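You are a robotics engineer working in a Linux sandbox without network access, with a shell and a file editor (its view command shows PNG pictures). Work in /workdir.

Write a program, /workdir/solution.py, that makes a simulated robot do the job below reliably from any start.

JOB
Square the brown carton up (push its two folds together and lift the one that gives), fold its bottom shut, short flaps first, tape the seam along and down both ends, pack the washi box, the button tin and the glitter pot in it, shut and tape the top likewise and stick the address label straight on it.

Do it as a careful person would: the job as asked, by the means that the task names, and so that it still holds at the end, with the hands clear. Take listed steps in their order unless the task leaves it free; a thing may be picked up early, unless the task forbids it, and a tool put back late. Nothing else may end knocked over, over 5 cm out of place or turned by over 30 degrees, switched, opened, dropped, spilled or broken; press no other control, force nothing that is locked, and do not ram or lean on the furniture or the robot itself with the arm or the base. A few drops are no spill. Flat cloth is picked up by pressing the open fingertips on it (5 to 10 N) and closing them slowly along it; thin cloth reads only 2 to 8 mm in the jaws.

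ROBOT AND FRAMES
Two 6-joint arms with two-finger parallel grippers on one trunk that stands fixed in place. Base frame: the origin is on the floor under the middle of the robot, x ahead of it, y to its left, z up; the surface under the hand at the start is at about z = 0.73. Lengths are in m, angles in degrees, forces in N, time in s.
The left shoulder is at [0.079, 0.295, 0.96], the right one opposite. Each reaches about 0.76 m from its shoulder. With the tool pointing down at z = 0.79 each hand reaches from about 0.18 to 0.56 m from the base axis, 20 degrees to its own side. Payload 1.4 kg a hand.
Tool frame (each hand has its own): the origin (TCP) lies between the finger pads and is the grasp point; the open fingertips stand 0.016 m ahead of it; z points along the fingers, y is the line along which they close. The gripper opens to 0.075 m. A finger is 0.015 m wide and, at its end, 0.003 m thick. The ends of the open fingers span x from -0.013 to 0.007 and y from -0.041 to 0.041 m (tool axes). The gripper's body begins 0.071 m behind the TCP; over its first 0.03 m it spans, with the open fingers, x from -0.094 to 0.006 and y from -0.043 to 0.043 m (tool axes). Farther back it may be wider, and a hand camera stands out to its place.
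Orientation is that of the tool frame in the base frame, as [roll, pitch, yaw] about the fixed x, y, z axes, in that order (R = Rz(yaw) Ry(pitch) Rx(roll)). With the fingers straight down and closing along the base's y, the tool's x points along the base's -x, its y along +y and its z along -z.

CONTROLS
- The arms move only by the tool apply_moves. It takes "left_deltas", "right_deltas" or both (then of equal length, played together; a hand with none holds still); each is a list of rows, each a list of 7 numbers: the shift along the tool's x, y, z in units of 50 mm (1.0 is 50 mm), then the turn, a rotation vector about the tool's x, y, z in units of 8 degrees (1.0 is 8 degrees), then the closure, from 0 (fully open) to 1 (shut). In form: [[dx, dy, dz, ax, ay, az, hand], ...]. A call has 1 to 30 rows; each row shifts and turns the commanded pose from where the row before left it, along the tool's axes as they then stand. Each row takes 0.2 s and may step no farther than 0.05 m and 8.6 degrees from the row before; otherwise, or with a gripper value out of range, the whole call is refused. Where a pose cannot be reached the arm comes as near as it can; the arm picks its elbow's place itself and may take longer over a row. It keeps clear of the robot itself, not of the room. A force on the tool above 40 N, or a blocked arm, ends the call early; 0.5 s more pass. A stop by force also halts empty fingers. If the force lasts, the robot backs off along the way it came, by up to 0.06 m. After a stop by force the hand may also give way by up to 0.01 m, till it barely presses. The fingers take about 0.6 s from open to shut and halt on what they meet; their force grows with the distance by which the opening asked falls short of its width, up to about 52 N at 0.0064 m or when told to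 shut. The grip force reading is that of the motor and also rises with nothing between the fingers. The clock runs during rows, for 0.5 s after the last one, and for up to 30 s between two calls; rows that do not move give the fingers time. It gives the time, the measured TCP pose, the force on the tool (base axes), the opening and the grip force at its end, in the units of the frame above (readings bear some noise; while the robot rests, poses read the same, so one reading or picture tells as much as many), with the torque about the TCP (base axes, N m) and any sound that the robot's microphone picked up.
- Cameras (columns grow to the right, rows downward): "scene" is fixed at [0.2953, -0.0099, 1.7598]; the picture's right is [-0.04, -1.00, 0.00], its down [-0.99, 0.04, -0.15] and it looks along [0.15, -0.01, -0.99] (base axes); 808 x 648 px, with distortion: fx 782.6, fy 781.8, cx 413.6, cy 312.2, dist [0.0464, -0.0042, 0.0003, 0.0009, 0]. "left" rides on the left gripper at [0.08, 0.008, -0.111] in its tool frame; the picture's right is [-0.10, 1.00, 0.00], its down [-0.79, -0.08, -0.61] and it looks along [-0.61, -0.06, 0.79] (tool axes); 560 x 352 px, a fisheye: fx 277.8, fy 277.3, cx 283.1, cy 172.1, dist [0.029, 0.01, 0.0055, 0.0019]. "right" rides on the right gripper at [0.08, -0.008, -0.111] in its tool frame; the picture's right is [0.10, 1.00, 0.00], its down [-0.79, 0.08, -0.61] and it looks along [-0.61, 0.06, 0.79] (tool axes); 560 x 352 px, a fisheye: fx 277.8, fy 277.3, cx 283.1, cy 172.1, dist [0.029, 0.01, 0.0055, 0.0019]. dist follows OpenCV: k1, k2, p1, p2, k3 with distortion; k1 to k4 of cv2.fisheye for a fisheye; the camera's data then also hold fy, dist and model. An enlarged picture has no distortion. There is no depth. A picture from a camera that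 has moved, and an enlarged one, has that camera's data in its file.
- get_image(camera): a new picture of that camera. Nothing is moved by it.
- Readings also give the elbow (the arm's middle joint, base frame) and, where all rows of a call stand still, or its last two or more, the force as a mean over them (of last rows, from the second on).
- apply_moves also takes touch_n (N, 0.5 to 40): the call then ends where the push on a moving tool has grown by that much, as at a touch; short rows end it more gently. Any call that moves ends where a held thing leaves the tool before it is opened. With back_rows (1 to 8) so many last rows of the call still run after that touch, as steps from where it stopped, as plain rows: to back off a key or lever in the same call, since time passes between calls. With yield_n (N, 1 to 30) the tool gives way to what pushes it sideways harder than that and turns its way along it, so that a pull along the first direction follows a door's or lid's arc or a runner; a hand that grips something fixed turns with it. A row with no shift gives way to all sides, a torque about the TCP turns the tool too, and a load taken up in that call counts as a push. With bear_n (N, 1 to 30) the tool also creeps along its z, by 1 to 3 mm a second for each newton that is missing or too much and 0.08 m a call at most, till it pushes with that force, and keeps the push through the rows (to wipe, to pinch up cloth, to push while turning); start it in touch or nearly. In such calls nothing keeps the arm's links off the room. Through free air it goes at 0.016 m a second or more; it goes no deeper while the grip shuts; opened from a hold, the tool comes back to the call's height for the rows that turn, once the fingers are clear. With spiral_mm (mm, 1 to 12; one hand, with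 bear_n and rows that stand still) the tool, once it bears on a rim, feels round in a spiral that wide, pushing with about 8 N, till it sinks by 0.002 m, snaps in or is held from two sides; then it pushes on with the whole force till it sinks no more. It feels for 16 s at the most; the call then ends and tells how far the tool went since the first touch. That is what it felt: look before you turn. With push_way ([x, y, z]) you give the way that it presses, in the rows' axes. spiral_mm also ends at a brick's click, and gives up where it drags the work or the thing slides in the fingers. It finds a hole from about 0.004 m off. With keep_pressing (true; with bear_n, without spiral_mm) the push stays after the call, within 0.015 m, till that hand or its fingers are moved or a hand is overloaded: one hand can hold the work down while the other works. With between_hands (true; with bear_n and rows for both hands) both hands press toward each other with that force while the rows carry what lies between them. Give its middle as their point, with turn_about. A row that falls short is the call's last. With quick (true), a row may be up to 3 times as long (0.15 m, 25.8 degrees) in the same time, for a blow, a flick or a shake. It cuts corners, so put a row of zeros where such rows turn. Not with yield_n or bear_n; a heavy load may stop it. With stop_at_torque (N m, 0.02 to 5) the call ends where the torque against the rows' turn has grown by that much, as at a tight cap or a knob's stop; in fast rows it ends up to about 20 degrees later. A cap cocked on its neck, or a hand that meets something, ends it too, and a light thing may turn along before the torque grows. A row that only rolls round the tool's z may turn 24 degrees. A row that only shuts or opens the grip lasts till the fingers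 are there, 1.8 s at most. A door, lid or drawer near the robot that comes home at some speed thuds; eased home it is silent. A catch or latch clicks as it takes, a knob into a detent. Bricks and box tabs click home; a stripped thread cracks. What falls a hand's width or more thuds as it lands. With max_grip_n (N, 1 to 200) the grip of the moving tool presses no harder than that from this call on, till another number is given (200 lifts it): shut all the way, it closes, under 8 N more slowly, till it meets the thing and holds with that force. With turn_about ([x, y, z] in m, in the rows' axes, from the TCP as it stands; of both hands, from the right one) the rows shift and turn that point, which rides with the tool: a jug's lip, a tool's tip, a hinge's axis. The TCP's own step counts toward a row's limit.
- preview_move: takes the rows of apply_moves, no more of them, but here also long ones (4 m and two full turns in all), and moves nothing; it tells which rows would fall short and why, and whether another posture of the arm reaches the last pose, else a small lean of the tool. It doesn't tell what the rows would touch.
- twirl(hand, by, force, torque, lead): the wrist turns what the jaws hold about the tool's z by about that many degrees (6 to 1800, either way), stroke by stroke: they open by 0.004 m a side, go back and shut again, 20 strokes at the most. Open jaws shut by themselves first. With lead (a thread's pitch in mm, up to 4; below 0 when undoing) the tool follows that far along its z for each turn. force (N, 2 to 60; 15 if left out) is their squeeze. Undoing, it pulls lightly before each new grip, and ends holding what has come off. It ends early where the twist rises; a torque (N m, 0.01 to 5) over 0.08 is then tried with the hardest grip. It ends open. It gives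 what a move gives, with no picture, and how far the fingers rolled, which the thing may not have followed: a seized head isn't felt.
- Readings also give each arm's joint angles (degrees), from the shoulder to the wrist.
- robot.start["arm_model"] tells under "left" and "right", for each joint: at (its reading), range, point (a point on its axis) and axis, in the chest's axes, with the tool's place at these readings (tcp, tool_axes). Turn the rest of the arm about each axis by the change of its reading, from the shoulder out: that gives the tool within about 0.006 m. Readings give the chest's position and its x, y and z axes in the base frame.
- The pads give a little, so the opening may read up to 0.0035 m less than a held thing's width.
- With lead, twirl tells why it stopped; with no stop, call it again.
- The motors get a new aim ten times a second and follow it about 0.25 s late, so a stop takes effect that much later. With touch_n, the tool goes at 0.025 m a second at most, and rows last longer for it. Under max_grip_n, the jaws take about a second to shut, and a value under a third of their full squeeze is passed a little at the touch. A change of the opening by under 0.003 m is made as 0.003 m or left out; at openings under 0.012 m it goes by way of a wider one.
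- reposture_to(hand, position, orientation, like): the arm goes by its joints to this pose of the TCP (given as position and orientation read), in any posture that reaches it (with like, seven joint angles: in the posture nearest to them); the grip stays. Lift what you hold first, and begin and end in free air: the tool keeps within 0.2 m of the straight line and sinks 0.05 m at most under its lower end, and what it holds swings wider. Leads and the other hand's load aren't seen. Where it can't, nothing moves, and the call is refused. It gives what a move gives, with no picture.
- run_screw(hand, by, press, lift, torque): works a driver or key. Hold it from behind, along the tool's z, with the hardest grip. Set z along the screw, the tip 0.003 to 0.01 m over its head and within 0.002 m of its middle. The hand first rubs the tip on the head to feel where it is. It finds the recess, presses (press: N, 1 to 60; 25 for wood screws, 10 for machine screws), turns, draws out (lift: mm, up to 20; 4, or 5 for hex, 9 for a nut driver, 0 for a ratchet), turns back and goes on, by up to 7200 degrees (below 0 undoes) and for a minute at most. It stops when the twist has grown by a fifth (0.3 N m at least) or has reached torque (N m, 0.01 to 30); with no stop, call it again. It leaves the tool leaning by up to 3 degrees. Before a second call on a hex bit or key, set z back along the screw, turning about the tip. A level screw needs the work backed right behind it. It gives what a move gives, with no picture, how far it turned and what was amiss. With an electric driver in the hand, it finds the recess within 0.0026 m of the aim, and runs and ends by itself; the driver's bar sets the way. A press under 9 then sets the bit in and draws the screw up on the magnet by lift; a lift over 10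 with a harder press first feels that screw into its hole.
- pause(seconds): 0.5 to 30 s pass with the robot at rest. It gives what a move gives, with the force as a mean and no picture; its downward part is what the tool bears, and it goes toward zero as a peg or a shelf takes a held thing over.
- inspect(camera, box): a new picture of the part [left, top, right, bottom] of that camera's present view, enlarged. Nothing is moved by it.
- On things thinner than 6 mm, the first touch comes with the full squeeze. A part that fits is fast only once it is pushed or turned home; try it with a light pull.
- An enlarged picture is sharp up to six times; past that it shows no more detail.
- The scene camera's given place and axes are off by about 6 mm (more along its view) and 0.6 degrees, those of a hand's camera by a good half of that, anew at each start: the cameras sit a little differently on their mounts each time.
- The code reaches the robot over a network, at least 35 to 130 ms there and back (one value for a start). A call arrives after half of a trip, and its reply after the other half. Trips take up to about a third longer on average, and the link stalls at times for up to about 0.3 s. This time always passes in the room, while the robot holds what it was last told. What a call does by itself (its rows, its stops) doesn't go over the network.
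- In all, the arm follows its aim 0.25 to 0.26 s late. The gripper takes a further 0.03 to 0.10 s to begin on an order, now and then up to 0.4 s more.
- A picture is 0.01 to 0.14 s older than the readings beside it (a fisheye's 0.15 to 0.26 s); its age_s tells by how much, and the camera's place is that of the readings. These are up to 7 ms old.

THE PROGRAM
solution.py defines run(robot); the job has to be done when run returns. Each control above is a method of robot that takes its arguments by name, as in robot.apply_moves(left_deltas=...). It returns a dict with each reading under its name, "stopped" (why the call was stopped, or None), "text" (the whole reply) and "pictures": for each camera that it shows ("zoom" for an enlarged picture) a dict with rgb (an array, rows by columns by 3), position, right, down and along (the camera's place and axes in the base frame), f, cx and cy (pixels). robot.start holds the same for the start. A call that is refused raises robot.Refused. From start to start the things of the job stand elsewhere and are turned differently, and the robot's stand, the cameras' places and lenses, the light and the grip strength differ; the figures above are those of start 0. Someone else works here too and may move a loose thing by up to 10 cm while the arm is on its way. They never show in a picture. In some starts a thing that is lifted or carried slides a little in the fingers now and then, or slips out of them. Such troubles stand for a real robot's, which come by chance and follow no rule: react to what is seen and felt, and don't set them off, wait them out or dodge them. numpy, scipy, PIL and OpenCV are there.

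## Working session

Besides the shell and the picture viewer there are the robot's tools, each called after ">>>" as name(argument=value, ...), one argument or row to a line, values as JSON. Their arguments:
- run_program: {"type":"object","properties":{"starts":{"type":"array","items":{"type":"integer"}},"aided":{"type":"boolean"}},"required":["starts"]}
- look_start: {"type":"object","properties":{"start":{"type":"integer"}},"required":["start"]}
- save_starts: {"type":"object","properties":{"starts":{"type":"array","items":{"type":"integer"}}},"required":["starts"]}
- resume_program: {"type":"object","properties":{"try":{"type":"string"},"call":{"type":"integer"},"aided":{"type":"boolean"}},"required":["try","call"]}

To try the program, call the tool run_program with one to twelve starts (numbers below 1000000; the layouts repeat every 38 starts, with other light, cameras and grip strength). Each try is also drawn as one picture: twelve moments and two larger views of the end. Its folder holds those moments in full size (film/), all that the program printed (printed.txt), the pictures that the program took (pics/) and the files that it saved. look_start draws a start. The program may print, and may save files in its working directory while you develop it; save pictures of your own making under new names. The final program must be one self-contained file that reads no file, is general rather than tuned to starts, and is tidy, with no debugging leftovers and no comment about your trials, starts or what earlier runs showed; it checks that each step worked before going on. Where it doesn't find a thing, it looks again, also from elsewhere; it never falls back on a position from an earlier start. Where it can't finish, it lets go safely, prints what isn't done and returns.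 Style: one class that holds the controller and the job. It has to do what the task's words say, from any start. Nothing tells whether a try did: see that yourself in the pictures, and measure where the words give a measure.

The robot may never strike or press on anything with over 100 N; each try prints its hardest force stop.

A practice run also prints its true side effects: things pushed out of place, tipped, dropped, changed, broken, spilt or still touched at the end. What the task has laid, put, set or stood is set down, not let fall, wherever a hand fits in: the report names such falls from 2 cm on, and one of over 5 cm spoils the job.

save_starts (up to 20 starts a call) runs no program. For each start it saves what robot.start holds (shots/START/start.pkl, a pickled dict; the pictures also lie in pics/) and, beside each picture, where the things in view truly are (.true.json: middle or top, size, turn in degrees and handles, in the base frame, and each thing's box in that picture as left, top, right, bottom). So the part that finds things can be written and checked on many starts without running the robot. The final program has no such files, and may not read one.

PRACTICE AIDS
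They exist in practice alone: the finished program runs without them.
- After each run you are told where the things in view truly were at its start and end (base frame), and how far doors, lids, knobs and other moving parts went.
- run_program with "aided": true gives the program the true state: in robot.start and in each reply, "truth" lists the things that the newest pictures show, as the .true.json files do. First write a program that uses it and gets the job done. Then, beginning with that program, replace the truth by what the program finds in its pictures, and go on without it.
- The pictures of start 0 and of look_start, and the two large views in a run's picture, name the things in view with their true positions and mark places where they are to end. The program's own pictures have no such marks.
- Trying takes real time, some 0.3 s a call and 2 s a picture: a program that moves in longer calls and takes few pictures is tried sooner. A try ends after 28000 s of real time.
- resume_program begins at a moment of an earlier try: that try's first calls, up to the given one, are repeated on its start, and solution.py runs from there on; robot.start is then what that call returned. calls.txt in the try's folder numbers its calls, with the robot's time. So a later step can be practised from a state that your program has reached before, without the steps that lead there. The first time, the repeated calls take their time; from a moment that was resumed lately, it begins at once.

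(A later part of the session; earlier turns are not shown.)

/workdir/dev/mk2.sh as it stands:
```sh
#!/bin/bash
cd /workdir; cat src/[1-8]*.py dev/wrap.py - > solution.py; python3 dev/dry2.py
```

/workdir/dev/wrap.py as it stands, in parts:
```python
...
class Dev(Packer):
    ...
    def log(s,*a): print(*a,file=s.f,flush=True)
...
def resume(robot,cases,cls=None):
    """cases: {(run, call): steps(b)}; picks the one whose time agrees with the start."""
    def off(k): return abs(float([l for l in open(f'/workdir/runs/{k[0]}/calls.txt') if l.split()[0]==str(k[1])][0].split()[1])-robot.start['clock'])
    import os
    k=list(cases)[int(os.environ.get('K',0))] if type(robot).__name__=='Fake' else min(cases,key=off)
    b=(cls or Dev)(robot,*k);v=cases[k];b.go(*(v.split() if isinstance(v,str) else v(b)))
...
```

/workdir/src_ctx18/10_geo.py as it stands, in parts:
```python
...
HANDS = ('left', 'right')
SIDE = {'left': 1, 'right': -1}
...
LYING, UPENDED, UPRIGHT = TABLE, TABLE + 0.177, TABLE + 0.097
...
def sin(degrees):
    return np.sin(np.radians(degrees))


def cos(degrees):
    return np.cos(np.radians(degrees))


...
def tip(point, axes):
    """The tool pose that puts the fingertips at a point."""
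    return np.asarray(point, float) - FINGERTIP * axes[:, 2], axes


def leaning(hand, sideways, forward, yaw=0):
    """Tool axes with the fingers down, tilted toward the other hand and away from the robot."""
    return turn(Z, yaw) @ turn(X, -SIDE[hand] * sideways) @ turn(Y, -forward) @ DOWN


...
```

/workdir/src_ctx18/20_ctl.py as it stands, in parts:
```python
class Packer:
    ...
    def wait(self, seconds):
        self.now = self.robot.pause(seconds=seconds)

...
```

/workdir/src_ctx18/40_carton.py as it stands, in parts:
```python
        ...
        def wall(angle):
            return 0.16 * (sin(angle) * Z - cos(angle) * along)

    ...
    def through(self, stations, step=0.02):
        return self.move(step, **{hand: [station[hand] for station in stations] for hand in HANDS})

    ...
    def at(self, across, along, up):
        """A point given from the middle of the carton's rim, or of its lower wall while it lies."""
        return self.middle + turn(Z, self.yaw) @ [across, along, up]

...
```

```bash
cd /workdir && dev/sm 112_start163 "carton|trouble|stopped" 150 | tail -28; n=$(grep "fold_long" runs/112_start163/log.txt | head -1 | awk '{print $1}'); dev/lg2 112_start163 $((n-1)) $((n+18)) 140
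```

```text
164 293 fold_long:mo l [292 -116 997] e [-7 -1 15] [1 1 1] F [-1 2 -3] o 0 m 39 stopped in row 9 (right hand): the force on the tool passed its limit 
164 293 fold_long:mo r [468 -94 951] e [10 4 66] [3 -4 0] F [-3 -1 3] o 0 m 27 stopped in row 9 (right hand): the force on the tool passed its limit a
 trouble folding the long flaps stopped in row 9 (right hand): the force on the tool passed its limit 
 carton B [447 -158] 13 90 [82 90 20 20] err [-2 -7] 0.6
173 311 fold_long:mo l [309 -131 981] e [-2 -1 -1] [0 1 1] F [-2 2 -2] o 0 m 40 stopped in row 10 (right hand): the force on the tool passed its limit
173 311 fold_long:mo r [508 -86 955] e [40 13 70] [8 -18 3] F [0 0 11] o 0 m 35 stopped in row 10 (right hand): the force on the tool passed its limit
 trouble folding the long flaps stopped in row 10 (right hand): the force on the tool passed its limit
 carton B [483 -163] 28 91 [82 90 22 20] err [-2 -7] 1.0
 carton B [442 -153] 10 90 [78 90 22 20] err [-2 -8] 0.7
190 346 fold_long:mo l [305 -118 984] e [-3 0 2] [1 1 1] F [-1 1 -3] o 0 m 39 stopped in row 10 (right hand): the force on the tool passed its limit a
190 346 fold_long:mo r [498 -86 938] e [32 10 53] [5 -14 2] F [0 1 -1] o 0 m 30 stopped in row 10 (right hand): the force on the tool passed its limit
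 trouble folding the long flaps stopped in row 10 (right hand): the force on the tool passed its limit
 carton B [488 -148] 15 90 [82 90 20 20] err [-2 -7] 0.5
 carton B [442 -153] 9 90 [78 78 20 20] err [-2 -7] 0.6
207 382 fold_long:mo l [307 -116 982] e [-2 0 0] [1 1 1] F [-2 0 0] o 0 m 39 stopped in row 10 (right hand): the force on the tool passed its limit at
207 382 fold_long:mo r [502 -89 933] e [34 7 48] [5 -14 2] F [2 1 -1] o 0 m 30 stopped in row 10 (right hand): the force on the tool passed its limit 
 trouble folding the long flaps stopped in row 10 (right hand): the force on the tool passed its limit
 carton B [492 -152] 16 89 [82 90 20 22] err [0 -7] 0.7
 carton B [442 -153] 9 90 [78 78 20 20] err [-1 -8] 0.9
224 417 fold_long:mo l [308 -116 984] e [0 0 2] [0 0 0] F [-2 2 -2] o 0 m 39 stopped in row 10 (right hand): the force on the tool passed its limit at
224 417 fold_long:mo r [500 -88 933] e [33 8 48] [4 -13 2] F [1 0 0] o 0 m 30 stopped in row 10 (right hand): the force on the tool passed its limit a
 trouble folding the long flaps stopped in row 10 (right hand): the force on the tool passed its limit
 carton B [489 -154] 19 90 [82 90 20 22] err [-1 -6] 0.4
 carton B [441 -153] 10 90 [78 78 20 20] err [-2 -8] 0.2
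241 453 fold_long:mo l [302 -116 982] e [-4 0 0] [1 1 1] F [-2 2 -3] o 0 m 39 stopped in row 10 (right hand): the force on the tool passed its limit a
241 453 fold_long:mo r [508 -85 951] e [42 11 66] [7 -20 4] F [0 -1 7] o 0 m 31 stopped in row 10 (right hand): the force on the tool passed its limit
 trouble folding the long flaps stopped in row 10 (right hand): the force on the tool passed its limit
 carton B [480 -158] 24 90 [78 90 20 20] err [-1 -7] 0.5
133 inspect scene [120, 126, 688, 610]
carton B [424 -144] -1 88 [78 70 -2 -2] err [-1 -10] 1.0
134 226 fold_long:sw l [290 -83 1038] e [2 1 0] [0 -1 -1] F [-3 3 -4] o 0 m 23 
134 226 fold_long:sw r [455 -94 1026] e [0 -2 -1] [-1 -2 1] F [-5 0 -3] o 0 m 16 
wall 88 B [78,71,-1,-1] T [0,0,0,2] [0.427,-0.133,0.901] -91.0 90
135 227 fold_long:tr l [289 -84 1039] e [0 -1 1] [0 0 0] F [-5 3 -3] o 0 m 23 
135 227 fold_long:tr r [456 -92 1027] e [1 1 0] [0 0 0] F [-5 0 -2] o 0 m 15 
136 230 fold_long:mo l [296 -84 984] e [-3 0 2] [1 1 1] F [-1 0 2] o 0 m 35 
136 230 fold_long:mo r [454 -88 891] e [-4 4 6] [1 2 0] F [-1 -1 7] o 0 m 15 
wall 88 B [105,119,-1,-1] T [0,0,0,2] [0.428,-0.134,0.901] -91.0 90
137 233 fold_long:mo l [370 -88 950] e [-16 -3 11] [-2 4 0] F [-10 4 6] o 0 m 31 
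137 233 fold_long:mo r [460 -88 890] e [1 5 5] [2 0 0] F [-1 1 2] o 0 m 15 
wall 90 B [105,119,44,-1] T [0,0,-1,6] [0.434,-0.139,0.901] -91.0 90
138 235 fold_long:mo r [468 -142 1024] e [4 2 -3] [0 0 -1] F [0 1 -2] o 0 m 22 
wall 90 B [87,86,44,-1] T [0,0,-2,3] [0.436,-0.15,0.908] -97.0 90
139 238 fold_long:sw r [505 -114 1038] e [-5 1 1] [1 2 -1] F [-6 -1 -4] o 0 m 34 
wall 89 B [87,86,44,-1] T [0,0,-2,3] [0.436,-0.149,0.908] -97.0 90
140 240 fold_long:mo r [530 -115 962] e [1 1 -2] [0 0 0] F [7 1 0] o 0 m 49 
wall 89 B [87,86,45,4] T [0,0,-1,2] [0.423,-0.147,0.901] -106.0 90
141 242 fold_long:mo l [371 -81 913] e [-33 4 8] [0 9 -1] F [-3 2 20] o 0 m 34 
141 242 fold_long:mo r [524 -119 969] e [11 -4 2] [-1 -3 -1] F [0 -2 -2] o 0 m 50 
wall 89 B [88,87,59,15] T [0,0,-10,2] [0.435,-0.151,0.901] -107.0 90
142 244 fold_long:mo l [368 -80 896] e [-31 5 -17] [2 8 -4] F [-5 3 14] o 0 m 66 
wall 89 B [87,84,35,17] T [0,0,-11,1] [0.443,-0.153,0.901] -107.0 89
143 245 fold_long:mo l [371 -80 895] e [-28 5 -18] [2 6 -3] F [-7 1 15] o 0 m 67 
143 245 fold_long:mo r [515 -118 968] e [21 -3 3] [-1 -5 -1] F [14 -1 0] o 0 m 51 
wall 90 B [86,85,33,25] T [0,0,-12,1] [0.442,-0.155,0.902] -108.0 89
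144 246 fold_long:mo l [397 -62 889] e [-2 23 -24] [6 2 2] F [0 0 2] o 0 m 67 
144 246 fold_long:mo r [459 -110 945] e [-22 5 -5] [1 5 1] F [0 -1 2] o 0 m 47 
wall 90 B [84,84,27,23] T [0,0,-1,1] [0.452,-0.154,0.901] -115.0 90
145 247 fold_long:mo l [396 -63 888] e [-3 22 -25] [7 2 2] F [0 0 2] o 0 m 67 
145 247 fold_long:mo r [459 -112 940] e [-18 3 -4] [1 4 1] F [-5 0 -1] o 0 m 49 
wall 90 B [84,84,27,23] T [0,0,-1,1] [0.453,-0.154,0.901] -115.0 90
146 248 fold_long:mo l [392 -64 886] e [-7 21 -27] [7 3 1] F [-1 2 2] o 0 m 66 
146 248 fold_long:mo r [463 -114 933] e [-12 1 -4] [0 3 0] F [-6 0 -1] o 0 m 49 
147 249 fold_long:mo l [390 -65 885] e [-9 21 -28] [7 3 1] F [1 -1 1] o 0 m 66 
147 249 fold_long:mo r [465 -115 929] e [-3 -1 -1] [0 0 0] F [-5 -1 4] o 0 m 47 
wall 90 B [84,84,27,26] T [0,0,-1,2] [0.458,-0.156,0.902] -115.0 91
148 250 fold_long:mo l [389 -64 885] e [-10 21 -28] [7 3 1] F [2 -2 1] o 0 m 66 
148 250 fold_long:mo r [469 -117 923] e [9 -2 4] [-1 -2 0] F [-6 -2 11] o 0 m 46 
wall 90 B [85,85,27,30] T [0,0,-1,12] [0.468,-0.161,0.9] -115.0 91
149 251 fold_long:mo l [385 -64 884] e [-14 21 -29] [7 4 1] F [1 -1 0] o 0 m 66 
149 251 fold_long:mo r [464 -116 906] e [5 -2 1] [-1 -2 0] F [-6 0 13] o 0 m 45 
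wall 91 B [88,87,16,50] T [1,0,-1,18] [0.486,-0.17,0.9] -114.0 92
150 pause 10
151 263 fold_long:mo l [386 -90 1001] e [4 -5 4] [-1 -1 1] F [-5 3 -2] o 0 m 39 
151 263 fold_long:mo r [474 -114 1009] e [1 1 -1] [0 -1 1] F [0 0 -2] o 0 m 44 
wall 90 B [85,84,21,27] T [1,0,-1,7] [0.468,-0.161,0.901] -114.0 90
152 268 park:sw l [282 284 1043] e [2 -4 3] [-1 -1 0] F [2 -1 1] o 0 m 25 
152 268 park:sw r [11 -599 1040] e [3 -3 0] [0 -1 0] F [-1 -3 3] o 0 m 32 
```

```bash
cd /workdir && cat dev/foldstat.py; python3 dev/foldstat.py 112 | cut -c1-200; python3 dev/foldstat.py 106 | cut -c1-200
```

```text
import re,glob,sys
for d in sorted(glob.glob('runs/*')):
    n=int(d.split('/')[1][:3])
    if n<int(sys.argv[1]): continue
    try: L=[re.sub(r'\[ +','[',re.sub(r' +',' ',l)).strip() for l in open(d+'/log.txt')]
    except: continue
    car=None;wall=None;i=0
    seq=[]
    for l in L:
        if l.startswith('carton'):
            if seq: print(d[5:],car[7:40].split('] err')[0].rsplit('[',1)[0],car.split('err')[1].rsplit(']',1)[0]+']',' '.join(seq)); seq=[]
            car=l
        m=re.match(r'wall \d+ B \[(.*?)\] T \[(.*?)\] \[(.*?)\] (\S+)',l)
        if m:
            wall=m
            if seq and k in (3,4,5,8):
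                fl=m.group(1 if car[7]=='B' else 2).split(',')
                seq.append(f"{k}:{fl[2]},{fl[3]}({int(1000*(float(m.group(3).split(',')[0])-x0)):+d})")
        m=re.match(r'(\d+) \d+ fold_long:\w+ (\w) \[.*?\] e \[(.*?)\].*',l)
        if m:
            if not seq: first=int(m.group(1));seq=['|'];x0=float(wall.group(3).split(',')[0])
            k=int(m.group(1))-first+1
            q=re.search(r'leant on something, up to (\d+)',l)
            if q and m.group(2)=='r': seq.append(f'L{q.group(1)}')
112_start159 B [450 -202] 2 87   [2 -2] | L7 3:-2,2(+10) L7 4:40,4(+16) L6 5:40,1(+14) 8:90,9(+6)
112_start159 T [451 -208] 15 90   [1 4] | L17 3:-1,1(+3) L15 4:43,3(+4) L14 5:36,-1(+16) 8:57,8(+6)
112_start160 B [473 -131] 1 87   [3 3] | 3:-2,-1(+3) 4:41,-1(+10) 5:40,-1(+11) 8:90,7(-1)
112_start160 T [465 -142] 14 90   [2 6] | L14 3:1,-2(+2) L13 4:45,0(+4) L10 5:37,-3(+16) 8:86,12(+4)
112_start161 B [477 -163] 0 88   [0 -2] | L6 3:-1,-1(+5) L6 4:39,0(+12) L6 5:42,-1(+11) 8:90,10(+2)
112_start162 B [430 -134] 0 87   [4 0] | 3:-2,-2(+1) 4:45,-2(+8) 5:40,-2(+11) 8:90,11(+0)
112_start162 T [442 -147] 16 90   [2 4] | L10 3:0,-11(+2) L10 4:46,-12(+3) L8 5:46,-6(+6) 8:90,8(+7)
112_start163 B [424 -144] -1 88   [-1 -10] | 3:-1,-1(+1) 4:44,-1(+7) 5:44,-1(+9) 8:59,15(+8)
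112_start163 B [432 -155] 8 91   [-2 -7] | 3:18,44(+32) 3:21,22(+16)
112_start163 B [447 -158] 13 90   [-2 -7] | 3:22,21(+36) 3:22,20(+35)
112_start163 B [442 -153] 10 90   [-2 -8] | 3:20,20(+40) 3:20,20(+44)
112_start163 B [442 -153] 9 90   [-2 -7] | 3:21,20(+37) 3:21,20(+47)
112_start163 B [442 -153] 9 90   [-1 -8] | 3:21,21(+34) 3:21,21(+45)
112_start163 B [441 -153] 10 90   [-2 -8] | 3:20,22(+42) 3:21,20(+38)
112_start164 B [432 -202] -3 88   [1 -6] | 3:-2,-3(+2) 4:43,-3(+10) 5:41,-3(+12) 8:90,6(+1)
112_start164 T [435 -222] 15 90   [1 -2] | 3:0,-1(+1) 4:42,-1(+1) 5:40,-1(+7) 8:89,9(+3)
112_start165 B [422 -153] -5 87   [1 0] | 3:-1,-2(+4) 4:42,-2(+11) 5:38,-2(+11) 8:90,9(+4)
112_start165 T [436 -168] 16 90   [0 3] | L13 3:0,-4(+2) L12 4:47,-5(+4) L9 5:43,-1(+12) 8:90,10(+9)
112_start166 B [455 -134] -5 87   [2 -3] | 3:-2,-2(+2) 4:40,-2(+10) 5:37,-2(+9) 8:90,7(+1)
112_start166 T [474 -148] 14 90   [2 2] | L6 3:0,-9(+1) L7 4:49,-10(+1) L8 5:49,-7(+5) 8:79,11(+9)
112_start167 B [434 -137] 1 88   [3 0] | 3:-2,-1(+2) 4:39,-1(+10) 5:40,-1(+10) 8:90,6(+2)
112_start167 T [433 -150] 15 90   [0 4] | L14 3:0,-3(+3) L13 4:41,-4(+3) L10 5:40,-1(+7) 8:87,9(+3)
112_start168 B [425 -147] 1 89   [-4 -8] | 3:-1,-2(+1) 4:46,-2(+7) 5:36,-2(+13) 8:48,-1(+42)
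112_start168 B [436 -154] 8 89   [-4 -6] | 3:22,1(+4) 4:44,1(+9) 5:37,0(+16) 8:54,19(+32)
112_start168 B [442 -153] 10 90   [-3 -5] | L6 3:25,8(+8) L7 4:46,10(+13) L4 5:36,5(+27) 8:49,13(+63)
112_start168 B [440 -152] 10 91   [-3 -4] | L7 3:23,17(+10) L7 4:44,18(+15) L6 5:32,10(+34) 8:25,13(+71)
112_start168 B [438 -152] 10 91   [-3 -4] | 3:19,14(+17) L4 4:43,14(+19) 5:26,10(+41) 8:26,14(+60)
112_start168 B [438 -151] 9 91   [-3 -4] | L5 3:19,17(+10) L6 4:44,18(+15) L5 5:34,10(+35)
112_start168 B [439 -153] 10 91   [-4 -4] | L5 3:21,16(+7) L5 4:43,17(+12) 5:35,10(+29) 8:52,28(+31)
112_start169 B [426 -149] 2 89   [-1 -10] | 3:-2,-2(+0) 4:42,-2(+9) 5:38,-1(+12) 8:90,9(-3)
112_start170 B [440 -157] 0 88   [2 -2] | 3:-1,-1(+1) 4:47,-1(+7) 5:44,-1(+13) 8:58,15(+14)
112_start170 B [451 -167] 7 90   [-2 0] | 3:8,89(+41) L6 4:8,90(+55) 5:18,49(+61) 8:24,49(+67)
112_start170 B [452 -168] 7 91   [-2 0] | 3:90,90(+10) 5:53,53(+5)
106_start115 B [412 -140] -1 87   [1 -3] | 3:-2,-2(+0) 4:44,-2(+9) 5:40,-2(+9) 8:90,10(+2)
106_start115 T [426 -150] 15 90   [0 0] | L10 3:0,-7(+0) L10 4:50,-7(+1) L9 5:49,-4(+4) 8:90,9(+6)
106_start116 B [457 -137] -5 87   [0 -4] | 3:-1,-2(+0) 4:48,-2(+7) 5:45,-2(+7) 8:90,9(+3)
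106_start116 T [473 -153] 14 90   [1 -1] | L12 3:0,-10(+1) L12 4:52,-10(+1) L11 5:50,-4(+6) 8:90,9(+5)
106_start118 B [472 -203] 13 87   [3 2] | L17 3:-1,-5(+14) L15 4:37,-3(+22) L15 5:39,-5(+17) 8:89,6(+7)
106_start118 B [436 -204] 4 91   [1 5] | 4:51,10(+0) 5:90,10(-6) 8:90,26(-14)
106_start118 B [472 -205] 11 90   [2 6] | 5:90,11(-11) 8:90,26(-14)
106_start118 B [471 -206] 10 92   [0 8] | 5:90,12(-11) 8:90,26(-15)
106_start118 B [472 -205] 10 92   [0 8] | 5:90,12(-12) 8:90,25(-16)
106_start118 B [472 -206] 10 92   [0 7] | 5:90,11(-5) 8:90,24(-15)
106_start118 B [470 -206] 11 92   [0 8] | 5:90,12(-11) 8:90,26(-14)
106_start119 B [433 -177] 2 88   [2 -10] | 3:-2,0(+4) 4:40,1(+12) 5:37,1(+14) 8:90,7(-3)
106_start119 T [438 -186] 15 90   [0 -7] | L14 3:-1,-10(+2) L13 4:46,-8(+3) L12 5:41,-6(+14) 8:90,12(+5)
106_start134 B [439 -201] 2 89   [2 -12] | L9 3:-1,1(+12) L8 4:43,3(+18) L6 5:39,0(+19) 8:90,9(+7)
106_start134 T [438 -207] 14 90   [0 -5] | L18 3:-1,-2(+1) L15 4:46,0(+3) L14 5:40,-2(+15) 8:90,10(+7)
106_start138 B [434 -185] 1 87   [1 -3] | L6 3:-2,-2(+7) L6 4:46,0(+12) L5 5:42,-1(+16) 8:68,18(+25)
106_start138 T [433 -188] 16 90   [-3 0] | L18 3:-9,-2(+2) L16 4:47,-1(+2) L15 5:42,-1(+13) 8:90,13(+10)
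106_start141 B [439 -215] 3 91   [-1 -5] | L6 3:-1,1(+8) L6 4:44,2(+14) 5:44,1(+17) 8:90,11(+7)
106_start141 T [446 -215] 13 90   [-1 -3] | L9 3:-1,-12(+0) L10 4:50,-13(+1) L9 5:46,-7(+11) 8:90,12(+10)
106_start143 B [431 -176] 1 88   [-4 -1] | L10 3:-1,-4(+8) L9 4:48,-2(+13) L6 5:44,-4(+14) 8:32,20(+28)
106_start143 B [438 -176] 9 90   [-7 0] | 3:7,91(+46) L9 4:8,91(+59) 5:17,51(+63) 8:24,50(+72)
106_start143 B [436 -177] 9 91   [-7 -1] | 3:90,90(+14) 5:53,53(+5)
106_start143 T [434 -184] 16 90   [-8 -3] | L20 3:-8,-5(+3) L18 4:48,-6(+4) L18 5:43,-2(+14) 8:68,17(+13)
106_start144 B [466 -139] 1 87   [3 3] | 3:-2,-2(+4) 4:43,0(+9) 5:43,0(+11) 8:90,8(+0)
106_start148 B [448 -136] -5 88   [-2 -7] | 3:-1,1(+3) 4:48,1(+6) 5:48,1(+11) 8:90,16(+17)
106_start149 B [441 -143] -1 88   [-1 -4] | 3:-1,-3(+2) 4:47,-3(+7) 5:42,-3(+13) 8:89,16(+13)
106_start149 T [449 -151] 14 90   [-3 0] | L13 3:-9,-3(+3) L13 4:48,-5(+3) L11 5:45,-2(+9) 8:90,12(+7)
107_start118 B [473 -205] 10 93   [2 9] | L15 3:-2,-6(+14) L14 4:43,-3(+20) L12 5:45,-5(+18) 8:90,8(+11)
107_start118 B [448 -204] 3 91   [0 8] | 5:90,10(-4) 8:90,29(-6)
111_start148 T [455 -157] 2 90   [-3 -6] | L8 3:-4,-4(+0) L8 4:55,-5(+1) L5 5:54,-1(+4) 8:90,7(+7) 8:47,1(+7)
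111_start148 T [460 -160] 1 90   [-5 -5] | L8 3:47,-2(+0) L9 4:56,-2(+0) L6 5:60,-1(+1) 8:90,6(+0) 8:50,1(+0)
111_start148 T [463 -165] 0 90   [-2 -5] | L10 3:51,-1(+0) L10 4:63,-3(+0) L9 5:63,-1(+0) 8:90,5(-2) 8:51,1(-2)
111_start148 T [459 -171] -3 90   [-5 -4] | L7 3:53,1(-2) L8 4:60,0(-2) L7 5:61,0(-3) 8:90,6(-3) 8:52,1(-3)
111_start148 T [456 -179] -6 90   [-4 -5] | L5 3:53,1(-1) L8 4:61,0(-1) L7 5:61,0(-1) 8:90,6(-4) 8:52,1(-3)
111_start148 T [458 -152] 9 90   [-5 -5] | L14 3:52,-4(-1) L13 4:67,-3(-1) L13 5:67,-1(-1) 8:90,5(-6) 8:52,1(-6)
111_start148 T [452 -161] 3 90   [-5 -5] | L14 3:52,-3(-2) L13 4:66,-2(-2) L12 5:66,-1(-2) 8:90,6(-6) 8:52,1(-6)
112_start159 B [450 -202] 2 87   [2 -2] | L7 3:-2,2(+10) L7 4:40,4(+16) L6 5:40,1(+14) 8:90,9(+6)
112_start159 T [451 -208] 15 90   [1 4] | L17 3:-1,1(+3) L15 4:43,3(+4) L14 5:36,-1(+16) 8:57,8(+6)
112_start160 B [473 -131] 1 87   [3 3] | 3:-2,-1(+3) 4:41,-1(+10) 5:40,-1(+11) 8:90,7(-1)
112_start160 T [465 -142] 14 90   [2 6] | L14 3:1,-2(+2) L13 4:45,0(+4) L10 5:37,-3(+16) 8:86,12(+4)
112_start161 B [477 -163] 0 88   [0 -2] | L6 3:-1,-1(+5) L6 4:39,0(+12) L6 5:42,-1(+11) 8:90,10(+2)
112_start162 B [430 -134] 0 87   [4 0] | 3:-2,-2(+1) 4:45,-2(+8) 5:40,-2(+11) 8:90,11(+0)
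112_start162 T [442 -147] 16 90   [2 4] | L10 3:0,-11(+2) L10 4:46,-12(+3) L8 5:46,-6(+6) 8:90,8(+7)
112_start163 B [424 -144] -1 88   [-1 -10] | 3:-1,-1(+1) 4:44,-1(+7) 5:44,-1(+9) 8:59,15(+8)
112_start163 B [432 -155] 8 91   [-2 -7] | 3:18,44(+32) 3:21,22(+16)
112_start163 B [447 -158] 13 90   [-2 -7] | 3:22,21(+36) 3:22,20(+35)
112_start163 B [442 -153] 10 90   [-2 -8] | 3:20,20(+40) 3:20,20(+44)
112_start163 B [442 -153] 9 90   [-2 -7] | 3:21,20(+37) 3:21,20(+47)
112_start163 B [442 -153] 9 90   [-1 -8] | 3:21,21(+34) 3:21,21(+45)
112_start163 B [441 -153] 10 90   [-2 -8] | 3:20,22(+42) 3:21,20(+38)
112_start164 B [432 -202] -3 88   [1 -6] | 3:-2,-3(+2) 4:43,-3(+10) 5:41,-3(+12) 8:90,6(+1)
112_start164 T [435 -222] 15 90   [1 -2] | 3:0,-1(+1) 4:42,-1(+1) 5:40,-1(+7) 8:89,9(+3)
112_start165 B [422 -153] -5 87   [1 0] | 3:-1,-2(+4) 4:42,-2(+11) 5:38,-2(+11) 8:90,9(+4)
112_start165 T [436 -168] 16 90   [0 3] | L13 3:0,-4(+2) L12 4:47,-5(+4) L9 5:43,-1(+12) 8:90,10(+9)
112_start166 B [455 -134] -5 87   [2 -3] | 3:-2,-2(+2) 4:40,-2(+10) 5:37,-2(+9) 8:90,7(+1)
112_start166 T [474 -148] 14 90   [2 2] | L6 3:0,-9(+1) L7 4:49,-10(+1) L8 5:49,-7(+5) 8:79,11(+9)
112_start167 B [434 -137] 1 88   [3 0] | 3:-2,-1(+2) 4:39,-1(+10) 5:40,-1(+10) 8:90,6(+2)
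112_start167 T [433 -150] 15 90   [0 4] | L14 3:0,-3(+3) L13 4:41,-4(+3) L10 5:40,-1(+7) 8:87,9(+3)
112_start168 B [425 -147] 1 89   [-4 -8] | 3:-1,-2(+1) 4:46,-2(+7) 5:36,-2(+13) 8:48,-1(+42)
112_start168 B [436 -154] 8 89   [-4 -6] | 3:22,1(+4) 4:44,1(+9) 5:37,0(+16) 8:54,19(+32)
112_start168 B [442 -153] 10 90   [-3 -5] | L6 3:25,8(+8) L7 4:46,10(+13) L4 5:36,5(+27) 8:49,13(+63)
112_start168 B [440 -152] 10 91   [-3 -4] | L7 3:23,17(+10) L7 4:44,18(+15) L6 5:32,10(+34) 8:25,13(+71)
112_start168 B [438 -152] 10 91   [-3 -4] | 3:19,14(+17) L4 4:43,14(+19) 5:26,10(+41) 8:26,14(+60)
112_start168 B [438 -151] 9 91   [-3 -4] | L5 3:19,17(+10) L6 4:44,18(+15) L5 5:34,10(+35)
112_start168 B [439 -153] 10 91   [-4 -4] | L5 3:21,16(+7) L5 4:43,17(+12) 5:35,10(+29) 8:52,28(+31)
112_start169 B [426 -149] 2 89   [-1 -10] | 3:-2,-2(+0) 4:42,-2(+9) 5:38,-1(+12) 8:90,9(-3)
112_start170 B [440 -157] 0 88   [2 -2] | 3:-1,-1(+1) 4:47,-1(+7) 5:44,-1(+13) 8:58,15(+14)
112_start170 B [451 -167] 7 90   [-2 0] | 3:8,89(+41) L6 4:8,90(+55) 5:18,49(+61) 8:24,49(+67)
112_start170 B [452 -168] 7 91   [-2 0] | 3:90,90(+10) 5:53,53(+5)
```

```bash
cd /workdir && cat src/10_geo.py
```

```text
"""Squares up, closes, packs, tapes and labels a carton with two arms."""
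from collections import namedtuple
from itertools import product

import cv2
import numpy as np
from scipy import ndimage, optimize
from scipy.spatial.transform import Rotation

X, Y, Z = np.eye(3)
DOWN = np.diag([-1.0, 1.0, -1.0])
HANDS = ('left', 'right')
SIDE = {'left': 1, 'right': -1}
BASE = {hand: np.array([0.06, 0.3 * SIDE[hand], 0.96]) for hand in HANDS}
OPEN, SHUT = 0.0, 1.0
JOINT_RANGE = np.array([[-148, 173], [-88, 118], [2, 175], [-88, 88], [2, 178], [-118, 118]])
STIFFNESS = np.array([300, 300, 300, 25, 14, 12])
FINGERTIP, SPAN = 0.016, 0.075

TABLE = 0.73
HALF_LENGTH, HALF_WIDTH, WALL, FLAP, CARD = 0.1134, 0.0833, 0.096, 0.08, 0.0035
HEADING = 15
ROLLER, ROLLER_RADIUS = np.array([0.231, -0.034, 0.0]), 0.012
GUN_GRIP, GUN_MIDDLE, GUN_WEIGHT = np.array([0.035, 0.0, -0.007]), np.array([0.11, 0.012, 0.0]), 4.9
MAT, FLOOR = TABLE + 0.006, TABLE + 0.008
GOODS = {'washi box': (0.1, 0.046, 0.028), 'button tin': (0.052, 0.052, 0.032), 'glitter pot': (0.042, 0.042, 0.05)}
SLOTS = {'washi box': (-0.032, -0.032, 0), 'button tin': (-0.028, 0.064, -20), 'glitter pot': (0.03, -0.006, 0)}
PUSH_DEPTH, FORK = 0.014, 0.04
HANDLE_WIDTH, HANDLE_END = 0.022, 0.065
LABEL_HEIGHT, LABEL_OFFSET = TABLE + 0.081, 0.036
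LABEL = 0.076, 0.114, 0
GUN_ROLL, ROLL_RADIUS = np.array([0.126, 0.027, 0.0]), 0.0535
# How the tape gun may rest: its roll and pitch, and the height of its handle.
STANCES = {'flat': (0, 0, 0.029), 'flipped': (180, -3, 0.022), 'on its nose': (90, -7, 0.018), 'on its roll': (-90, -20, 0.032)}
GUN_OUTLINE = np.array([ROLLER] + [(x, y, z) for z in (-0.03, 0.03) for x, y in (
    (-0.062, 0), (0.1, 0.078), (0.15, 0.078), (0.245, -0.03), (0.235, -0.047))])
GUN_PLATE = np.array([(x, y, -0.027) for x, y in ((0.048, -0.015), (0.048, 0.04), (0.155, 0.044), (0.241, -0.027), (0.232, -0.037))])
FINGERS = np.array([(x, side * y, z) for side in (1, -1) for x, y, z in (
    (0.007, 0.003, 0.016), (-0.006, 0.003, 0.016), (0.01, 0.009, -0.015), (0.012, 0.016, -0.05), (-0.066, 0.008, -0.05))])
LYING, UPENDED, UPRIGHT = TABLE, TABLE + 0.177, TABLE + 0.097


def unit(vector):
    return np.asarray(vector, float) / np.linalg.norm(vector)


def sin(degrees):
    return np.sin(np.radians(degrees))


def cos(degrees):
    return np.cos(np.radians(degrees))


def wrap(degrees, period=360):
    return (degrees + period / 2) % period - period / 2


def flat(vector):
    return vector * np.array([1, 1, 0])


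def bearing(vector):
    return np.degrees(np.arctan2(vector[1], vector[0]))


def turn(axis, degrees):
    x, y, z = unit(axis)
    cross = np.array([[0, -z, y], [z, 0, -x], [-y, x, 0]])
    return np.eye(3) + sin(degrees) * cross + (1 - cos(degrees)) * cross @ cross


def turn_vector(axes):
    return Rotation.from_matrix(axes).as_rotvec(degrees=True)


def axes_from(z, x):
    z = unit(z)
    x = unit(x - z * (x @ z))
    return np.column_stack([x, np.cross(z, x), z])


def tip(point, axes):
    """The tool pose that puts the fingertips at a point."""
    return np.asarray(point, float) - FINGERTIP * axes[:, 2], axes


def leaning(hand, sideways, forward, yaw=0):
    """Tool axes with the fingers down, tilted toward the other hand and away from the robot."""
    return turn(Z, yaw) @ turn(X, -SIDE[hand] * sideways) @ turn(Y, -forward) @ DOWN


def slanting(hand, slope, forward, yaw):
    """Tool axes with the fingers sloping down toward the other hand, closing level, the camera on top."""
    return turn(Z, yaw) @ turn(Y, -forward) @ turn(X, -SIDE[hand] * (90 - slope)) @ turn(Z, -90 * -SIDE[hand]) @ DOWN


def joints(hand, position, axes):
    """Joint angles for a tool pose, and the arm's stretch (over 1: out of reach)."""
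    mirror = -SIDE[hand]
    wrist = position - axes @ [0.044, 0, 0.1664] - BASE[hand]
    heading = bearing(wrist)
    local = turn(Z, -heading) @ axes
    pitch, yaw = np.arctan2(-local[2, 2], local[0, 2]), np.arcsin(np.clip(local[1, 2], -1, 1))
    out = np.hypot(*wrist[:2]) - 0.02 - 0.074 * np.cos(pitch)
    up = wrist[2] + 0.074 * np.sin(pitch)
    upper, fore, span = 0.264, 0.25224, np.hypot(out, up)
    shoulder = np.arctan2(out, up) - np.arccos(np.clip((upper**2 + span**2 - fore**2) / (2 * upper * span), -1, 1))
    elbow = np.pi + 0.24018 - np.arccos(np.clip((upper**2 + fore**2 - span**2) / (2 * upper * fore), -1, 1))
    back = np.array([np.sin(pitch), 0, np.cos(pitch)]) @ local
    roll = np.arctan2(back[1], -back[0])
    rest = np.degrees([shoulder, elbow, pitch - shoulder - elbow + np.pi / 2, np.pi / 2 - mirror * yaw, mirror * roll])
    return np.r_[mirror * heading, rest], span / (upper + fore)


def tool_pose(hand, angles):
    """The tool pose for joint angles."""
    mirror = -SIDE[hand]
    heading, shoulder, elbow, bend, yaw, roll = angles
    forearm = shoulder + elbow - 13.761
    arm = turn(Z, mirror * heading)
    link = arm @ turn(Y, shoulder + elbow + bend - 90)
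    axes = link @ turn(Z, mirror * (90 - yaw)) @ axes_from(X, -Z) @ turn(Z, mirror * roll)
    wrist = arm @ (0.02 * X + 0.264 * turn(Y, shoulder) @ Z + 0.25224 * turn(Y, forearm) @ Z) + 0.074 * link @ X
    return wrist + BASE[hand] + axes @ [0.044, 0, 0.1664], axes


def margin(hand, position, axes):
    """How far a pose lies inside the arm's reach, in about degrees."""
    angles, stretch = joints(hand, position, axes)
    return min((angles - JOINT_RANGE[:, 0]).min(), (JOINT_RANGE[:, 1] - angles).min(), (1 - stretch) * 500)


def pressing(hand, point, roll):
    """The steepest pose in which the fingertips reach down on a point."""
    poses = [tip(point, leaning(hand, 0, lean, bearing(point - BASE[hand])) @ turn(Z, roll)) for lean in range(10, 66, 5)]
    return next((pose for pose in poses if min(margin(hand, pose[0] + up * Z, pose[1]) for up in (-0.01, 0.04)) > 5), poses[-1])


NUDGES = [turn(axis, by) for axis in (X, Y, Z, X + Y, X - Y, X + Z, X - Z, Y + Z, Y - Z) for by in (2, -2)]


def eased(hand, position, axes, pivot):
    """The pose, tilted about a point of the tool as far as is needed to reach it, or else one near it."""
    point = position + axes @ pivot
    for _ in range(30):
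        if margin(hand, point - axes @ pivot, axes) >= 2:
            break
        axes = max((nudge @ axes for nudge in NUDGES), key=lambda a: margin(hand, point - a @ pivot, a))
    position = point - axes @ pivot
    if margin(hand, position, axes) > 0:
        return position, axes
    return tool_pose(hand, np.clip(joints(hand, position, axes)[0], JOINT_RANGE[:, 0] + [2, 2, 22, 2, 2, 2], JOINT_RANGE[:, 1] - 2))


def pushing(hand, position, axes, forces):
    """The aim at which the soft arm, at this pose, exerts the forces, each given with its point on the tool."""
    angles = joints(hand, position, axes)[0]
    poses = [tool_pose(hand, angles + step) for step in np.vstack([np.zeros(6), np.eye(6)])]
    torque = np.zeros(6)
    for point, force in forces:
        places = np.array([p + a @ point for p, a in poses])
        torque += np.degrees(places[1:] - places[0]) @ force
    if not torque.any():
        return position, axes
    return tool_pose(hand, np.clip(angles + np.degrees(torque / STIFFNESS), *(JOINT_RANGE + [1, -1]).T))


# An upright box: the middle of its top, its turn, and its length, width and height.
Block = namedtuple('Block', 'top yaw size')

# The resting tape gun: the middle of its handle, its turn, and its stance.
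Gun = namedtuple('Gun', 'handle yaw stance')

# How the label is pinched: from how far round its side, with what slope across and tilt along it, and the camera's side.
Pinch = namedtuple('Pinch', 'hand side slope tilt flip')

# The open hand as balls in the tool's axes: x, y, z and radius. The first eight are the fingers.
HAND_BALLS = np.array([(x, side * y, z, radius) for x, y, z, radius in (
    (-0.003, 0.038, 0.012, 0.007), (0, 0.038, -0.02, 0.008), (-0.025, 0.038, -0.012, 0.008), (-0.05, 0.038, -0.036, 0.008),
    (-0.08, 0.036, -0.064, 0.01), (-0.08, 0.03, -0.088, 0.016), (-0.008, 0.03, -0.088, 0.016), (-0.044, 0.01, -0.125, 0.04),
    (-0.044, 0.01, -0.17, 0.04), (0.04, 0, -0.122, 0.01), (0.088, 0.005, -0.12, 0.02)) for side in (1, -1)])


def distance(points, block):
    local = (points - block.top) @ turn(Z, block.yaw)
    local[..., :2] = abs(local[..., :2]) - np.array(block.size[:2]) / 2
    return np.linalg.norm(np.maximum(local, 0), axis=-1)


def balls(position, axes, closure=OPEN):
    centres = HAND_BALLS[:, :3].copy()
    centres[:8, 1] *= 1 - 0.9 * closure
    return position + centres @ axes.T


def swept(hand, start, end, count):
    """Poses on the way between two sets of joint angles, raised at the shoulder where the hand would dip."""
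    way = np.linspace(start, end, count + 1)
    lowest = np.array([balls(*tool_pose(hand, angles))[:, 2].min() for angles in way])
    way[:, 1] -= 150 * np.maximum(np.linspace(lowest[0], lowest[-1], count + 1) - lowest, 0)
    return [tool_pose(hand, angles) for angles in way[1:]]


def gap(pose, other):
    """The least gap between two hands."""
    apart = np.linalg.norm(balls(*pose)[:, None] - balls(*other), axis=-1)
    return (apart - HAND_BALLS[:, 3] - HAND_BALLS[:, 3:]).min()


def clearance(position, axes, blocks, closure=OPEN):
    """The least gap between the hand and the blocks or the mat."""
    points, radii = balls(position, axes, closure), HAND_BALLS[:, 3]
    return min((points[:, 2] - MAT - radii)[6:].min(), *((distance(points, block) - radii).min() for block in blocks))


PARKED = {hand: tip(BASE[hand] + 0.08 * Z + radius * turn(Z, heading) @ X, leaning(hand, 0, 35, heading))
          for hand, heading, radius in (('left', -3, 0.22), ('right', -100, 0.3))}
CARRYING_HOLD, TAPING_HOLD = turn(Y, -25) @ DOWN, turn(Y, -20) @ turn(Z, 180) @ DOWN
```

```bash
cd /workdir && cat > dev/shortstat.py <<'E'
import re,glob,sys
for d in sorted(glob.glob('runs/'+sys.argv[1])):
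    L=[re.sub(r'\[ +','[',re.sub(r' +',' ',l)).strip() for l in open(d+'/log.txt')]
    out=[];wall=None;lev='B';ins=False
    for i,l in enumerate(L):
        if l.startswith('carton'): lev=l[7]
        m=re.match(r'wall \S+ B \[(.*?)\] T \[(.*?)\]',l)
        if m: wall=m
        if ' pause 5' in l: out.append(lev+' '+','.join(wall.group(1+(lev=='T')).split(',')[:2]));ins=True
        if ins and l.startswith('carton'): out.append('->'+','.join(wall.group(1+(lev=='T')).split(',')[:2])+' |');ins=False
    print(d[5:],*out)
E
python3 dev/shortstat.py "112*"
```

```text
112_start159 B 123,122 ->72,72 | T 112,115 ->66,68 |
112_start160 B 124,120 ->73,71 | T 109,111 ->64,65 |
112_start161 B 123,122 ->72,72 |
112_start162 B 124,119 ->73,70 | T 110,112 ->64,67 |
112_start163 B 132,121 ->78,71 |
112_start164 B 116,113 ->68,66 | T 108,104 ->63,61 |
112_start165 B 106,116 ->62,68 | T 110,115 ->64,68 |
112_start166 B 125,115 ->74,68 | T 108,106 ->63,67 |
112_start167 B 117,121 ->68,71 | T 109,92 ->64,53 |
112_start168 B 131,124 ->77,73 |
112_start169 B 122,124 ->72,73 |
112_start170 B 136,120 ->81,70 |
```

```bash
cd /workdir && dev/lg2 112_start168 122 129 130; grep -n "pause 5" runs/112_start167/log.txt
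```

```text
122 inspect scene [155, 116, 590, 486]
carton B [423 -142] 2 86 [2 0 2 2] err [-3 -11] 1.8
123 196 fold_shor:sw l [416 28 1000] e [-2 4 -2] [1 0 0] F [-3 2 -1] o 0 m 33 
123 196 fold_shor:sw r [430 -311 1002] e [2 -4 0] [-1 0 -1] F [-4 2 -3] o 0 m 13 
wall 85 B [0,0,0,1] T [1,0,1,1] [0.429,-0.129,0.901] -88.0 90
124 197 fold_shor:mo l [414 5 958] e [-4 2 2] [1 1 -1] F [0 1 2] o 0 m 43 
124 197 fold_shor:mo r [421 -287 955] e [-6 0 -1] [0 1 1] F [5 -2 1] o 0 m 26 
125 198 fold_shor:tr l [420 2 955] e [2 -2 -1] [0 0 0] F [1 0 2] o 0 m 45 
125 198 fold_shor:tr r [430 -287 955] e [3 0 -1] [0 0 0] F [-2 0 -2] o 0 m 27 
126 201 fold_shor:th l [422 -64 952] e [2 5 -1] [1 0 0] F [-5 8 3] o 0 m 42 
126 201 fold_shor:th r [430 -220 952] e [5 -5 -1] [-2 -1 0] F [4 -6 3] o 0 m 36 
wall 85 B [38,36,-1,-1] T [1,0,1,1] [0.429,-0.134,0.901] -88.0 90
127 204 fold_shor:th l [427 -84 871] e [6 -7 2] [-2 -1 1] F [2 -4 4] o 0 m 59 
127 204 fold_shor:th r [429 -201 874] e [4 6 6] [1 -1 -1] F [0 0 4] o 0 m 55 
wall 88 B [131,124,-2,-2] T [1,0,0,1] [0.43,-0.138,0.901] -89.0 90
128 pause 5
129 212 fold_shor:th l [429 -78 1023] e [8 -6 4] [-2 -2 1] F [-6 4 -3] o 0 m 24 
129 212 fold_shor:th r [436 -212 1022] e [11 0 2] [0 -2 -1] F [-5 0 -2] o 0 m 20 
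wall 88 B [77,73,-1,-2] T [1,0,0,1] [0.431,-0.138,0.901] -88.0 90
171:114 pause 5
729:485 pause 5
```

```bash
cd /workdir && export OMP_NUM_THREADS=1 && cat > tmp/m.py <<'E'
def creep(s):
    def station(angle, radius=0.06):
        return {hand: tip(s.at(0, SIDE[hand] * (0.111 - radius * sin(angle)), radius * cos(angle)), leaning(hand, 28, 15)) for hand in HANDS}
    def ang(): return [round(s.truth.get(f"brown carton {k} {'bottom' if s.level==UPENDED else 'top'} flap",{}).get('now',0),1) for k in('left','right')]
    for waits in ((1,),(10,),(20,),(30,),(30,30)):
        s.through([station(a) for a in (100,115,130)][3*(waits==(1,)):]+[station(130)],0.012)
        for w in waits: s.wait(w)
        a=ang()
        s.through([station(angle) for angle in (100, 70, 55)])
        b=ang();s.wait(8);print(waits,a,b,ang())
def run(robot):
    resume(robot,{('112_start168',127):lambda b:[lambda:creep(b)],('112_start167',484):lambda b:[lambda:creep(b)]})
E
dev/mk2.sh < tmp/m.py 2>&1 | tail -3
```

```text
(30,) [131.1, 123.9] [131.1, 123.9] [131.1, 123.9]
(30, 30) [131.1, 123.9] [131.1, 123.9] [131.1, 123.9]
dry ok 11 calls 22 s
```

>>> resume_program(
  try="112_start168",
  call=127,
  aided=true,
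)

```text
start 168: the program ran to its end; ended at 394 s after 22 calls; force stops 0; side effects: none; picture: runs/113_start168/film.png
truly, at the start (base frame, m): brown carton middle [0.384, -0.13, 0.732], turned -91.0 degrees; washi box middle [0.348, 0.21, 0.75], turned -100.0 degrees; brown carton inside top [0.342, -0.129, 0.813], turned -91.0 degrees; button tin middle [0.438, 0.243, 0.752], turned -87.0 degrees; glitter pot middle [0.427, 0.154, 0.761], turned -97.0 degrees; address label middle [0.549, 0.184, 0.811], turned -97.0 degrees; brown carton left bottom flap middle [0.3, -0.098, 0.738], turned to 0.0 degrees (shut 90.0, open 0.0); brown carton front bottom flap middle [0.296, -0.128, 0.732], turned to 0.0 degrees (shut 90.0, open 0.0); card mat middle [0.477, 0.193, 0.733], turned -97.0 degrees; brown carton left wall middle [0.385, -0.1, 0.738], turned to 2.0 degrees (shut 90.0, open 0.0); brown carton back bottom flap middle [0.292, -0.288, 0.741], turned to 0.0 degrees (shut 90.0, open 0.0); label feeder middle [0.574, 0.181, 0.773], turned -97.0 degrees; brown carton left top flap middle [0.47, -0.102, 0.738], turned to 0.0 degrees (shut 90.0, open 0.0); brown carton back wall middle [0.381, -0.29, 0.741], turned to 178.0 degrees (shut 90.0, open 0.0); brown carton front top flap middle [0.473, -0.132, 0.732], turned to 0.0 degrees (shut 90.0, open 0.0); brown carton right bottom flap middle [0.295, -0.318, 0.735], turned to -0.0 degrees (shut 90.0, open 0.0)
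truly, at the end (base frame, m): brown carton middle [0.356, -0.14, 0.859], turned -88.0 degrees; washi box middle [0.348, 0.21, 0.75], turned -100.0 degrees; brown carton inside top [0.437, -0.138, 0.901], turned -88.0 degrees; button tin middle [0.438, 0.243, 0.752], turned -87.0 degrees; glitter pot middle [0.427, 0.154, 0.761], turned -97.0 degrees; address label middle [0.549, 0.184, 0.811], turned -97.0 degrees; card mat middle [0.477, 0.193, 0.733], turned -97.0 degrees; brown carton left wall middle [0.434, -0.029, 0.859], turned to 87.6 degrees (shut 90.0, open 0.0); brown carton left bottom flap middle [0.434, -0.069, 0.91], turned to 79.9 degrees (shut 90.0, open 0.0); label feeder middle [0.574, 0.181, 0.773], turned -97.0 degrees; brown carton front bottom flap middle [0.355, -0.14, 0.948], turned to -1.2 degrees (shut 90.0, open 0.0)
truly, parts that move: brown carton left bottom flap turns from 90 (shut) to 0 (open) degrees: 0 at the start, 0 to 132 on the way, 79.9 at the end; brown carton front bottom flap turns from 90 (shut) to 0 (open) degrees: 0 at the start, -1.5 to 0.4 on the way, -1.2 at the end; brown carton left wall turns from 90 (shut) to 0 (open) degrees: 2 at the start, 2 to 135 on the way, 87.6 at the end; brown carton back bottom flap turns from 90 (shut) to 0 (open) degrees: 0 at the start, -13 to 9 on the way, -1.4 at the end; brown carton left top flap turns from 90 (shut) to 0 (open) degrees: 0 at the start, 0 to 1 on the way, 1 at the end; brown carton back wall turns from 90 (shut) to 0 (open) degrees: 178 at the start, 45 to 178 on the way, 92.4 at the end; brown carton front top flap turns from 90 (shut) to 0 (open) degrees: 0 at the start, 0 to 0.7 on the way, 0.2 at the end; brown carton right bottom flap turns from 90 (shut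) to 0 (open) degrees: -0 at the start, -0 to 126.4 on the way, 76.4 at the end
(1,) [131.1, 124.0] [73.9, 69.6] [73.8, 69.5]
(10,) [130.7, 124.8] [78.8, 75.2] [78.8, 75.2]
(20,) [131.9, 126.4] [79.9, 76.4] [79.9, 76.4]
(30,) [132.0, 126.4] [79.9, 76.4] [79.9, 76.4]
(30, 30) [131.7, 126.1] [79.9, 76.4] [79.9, 76.4]
```

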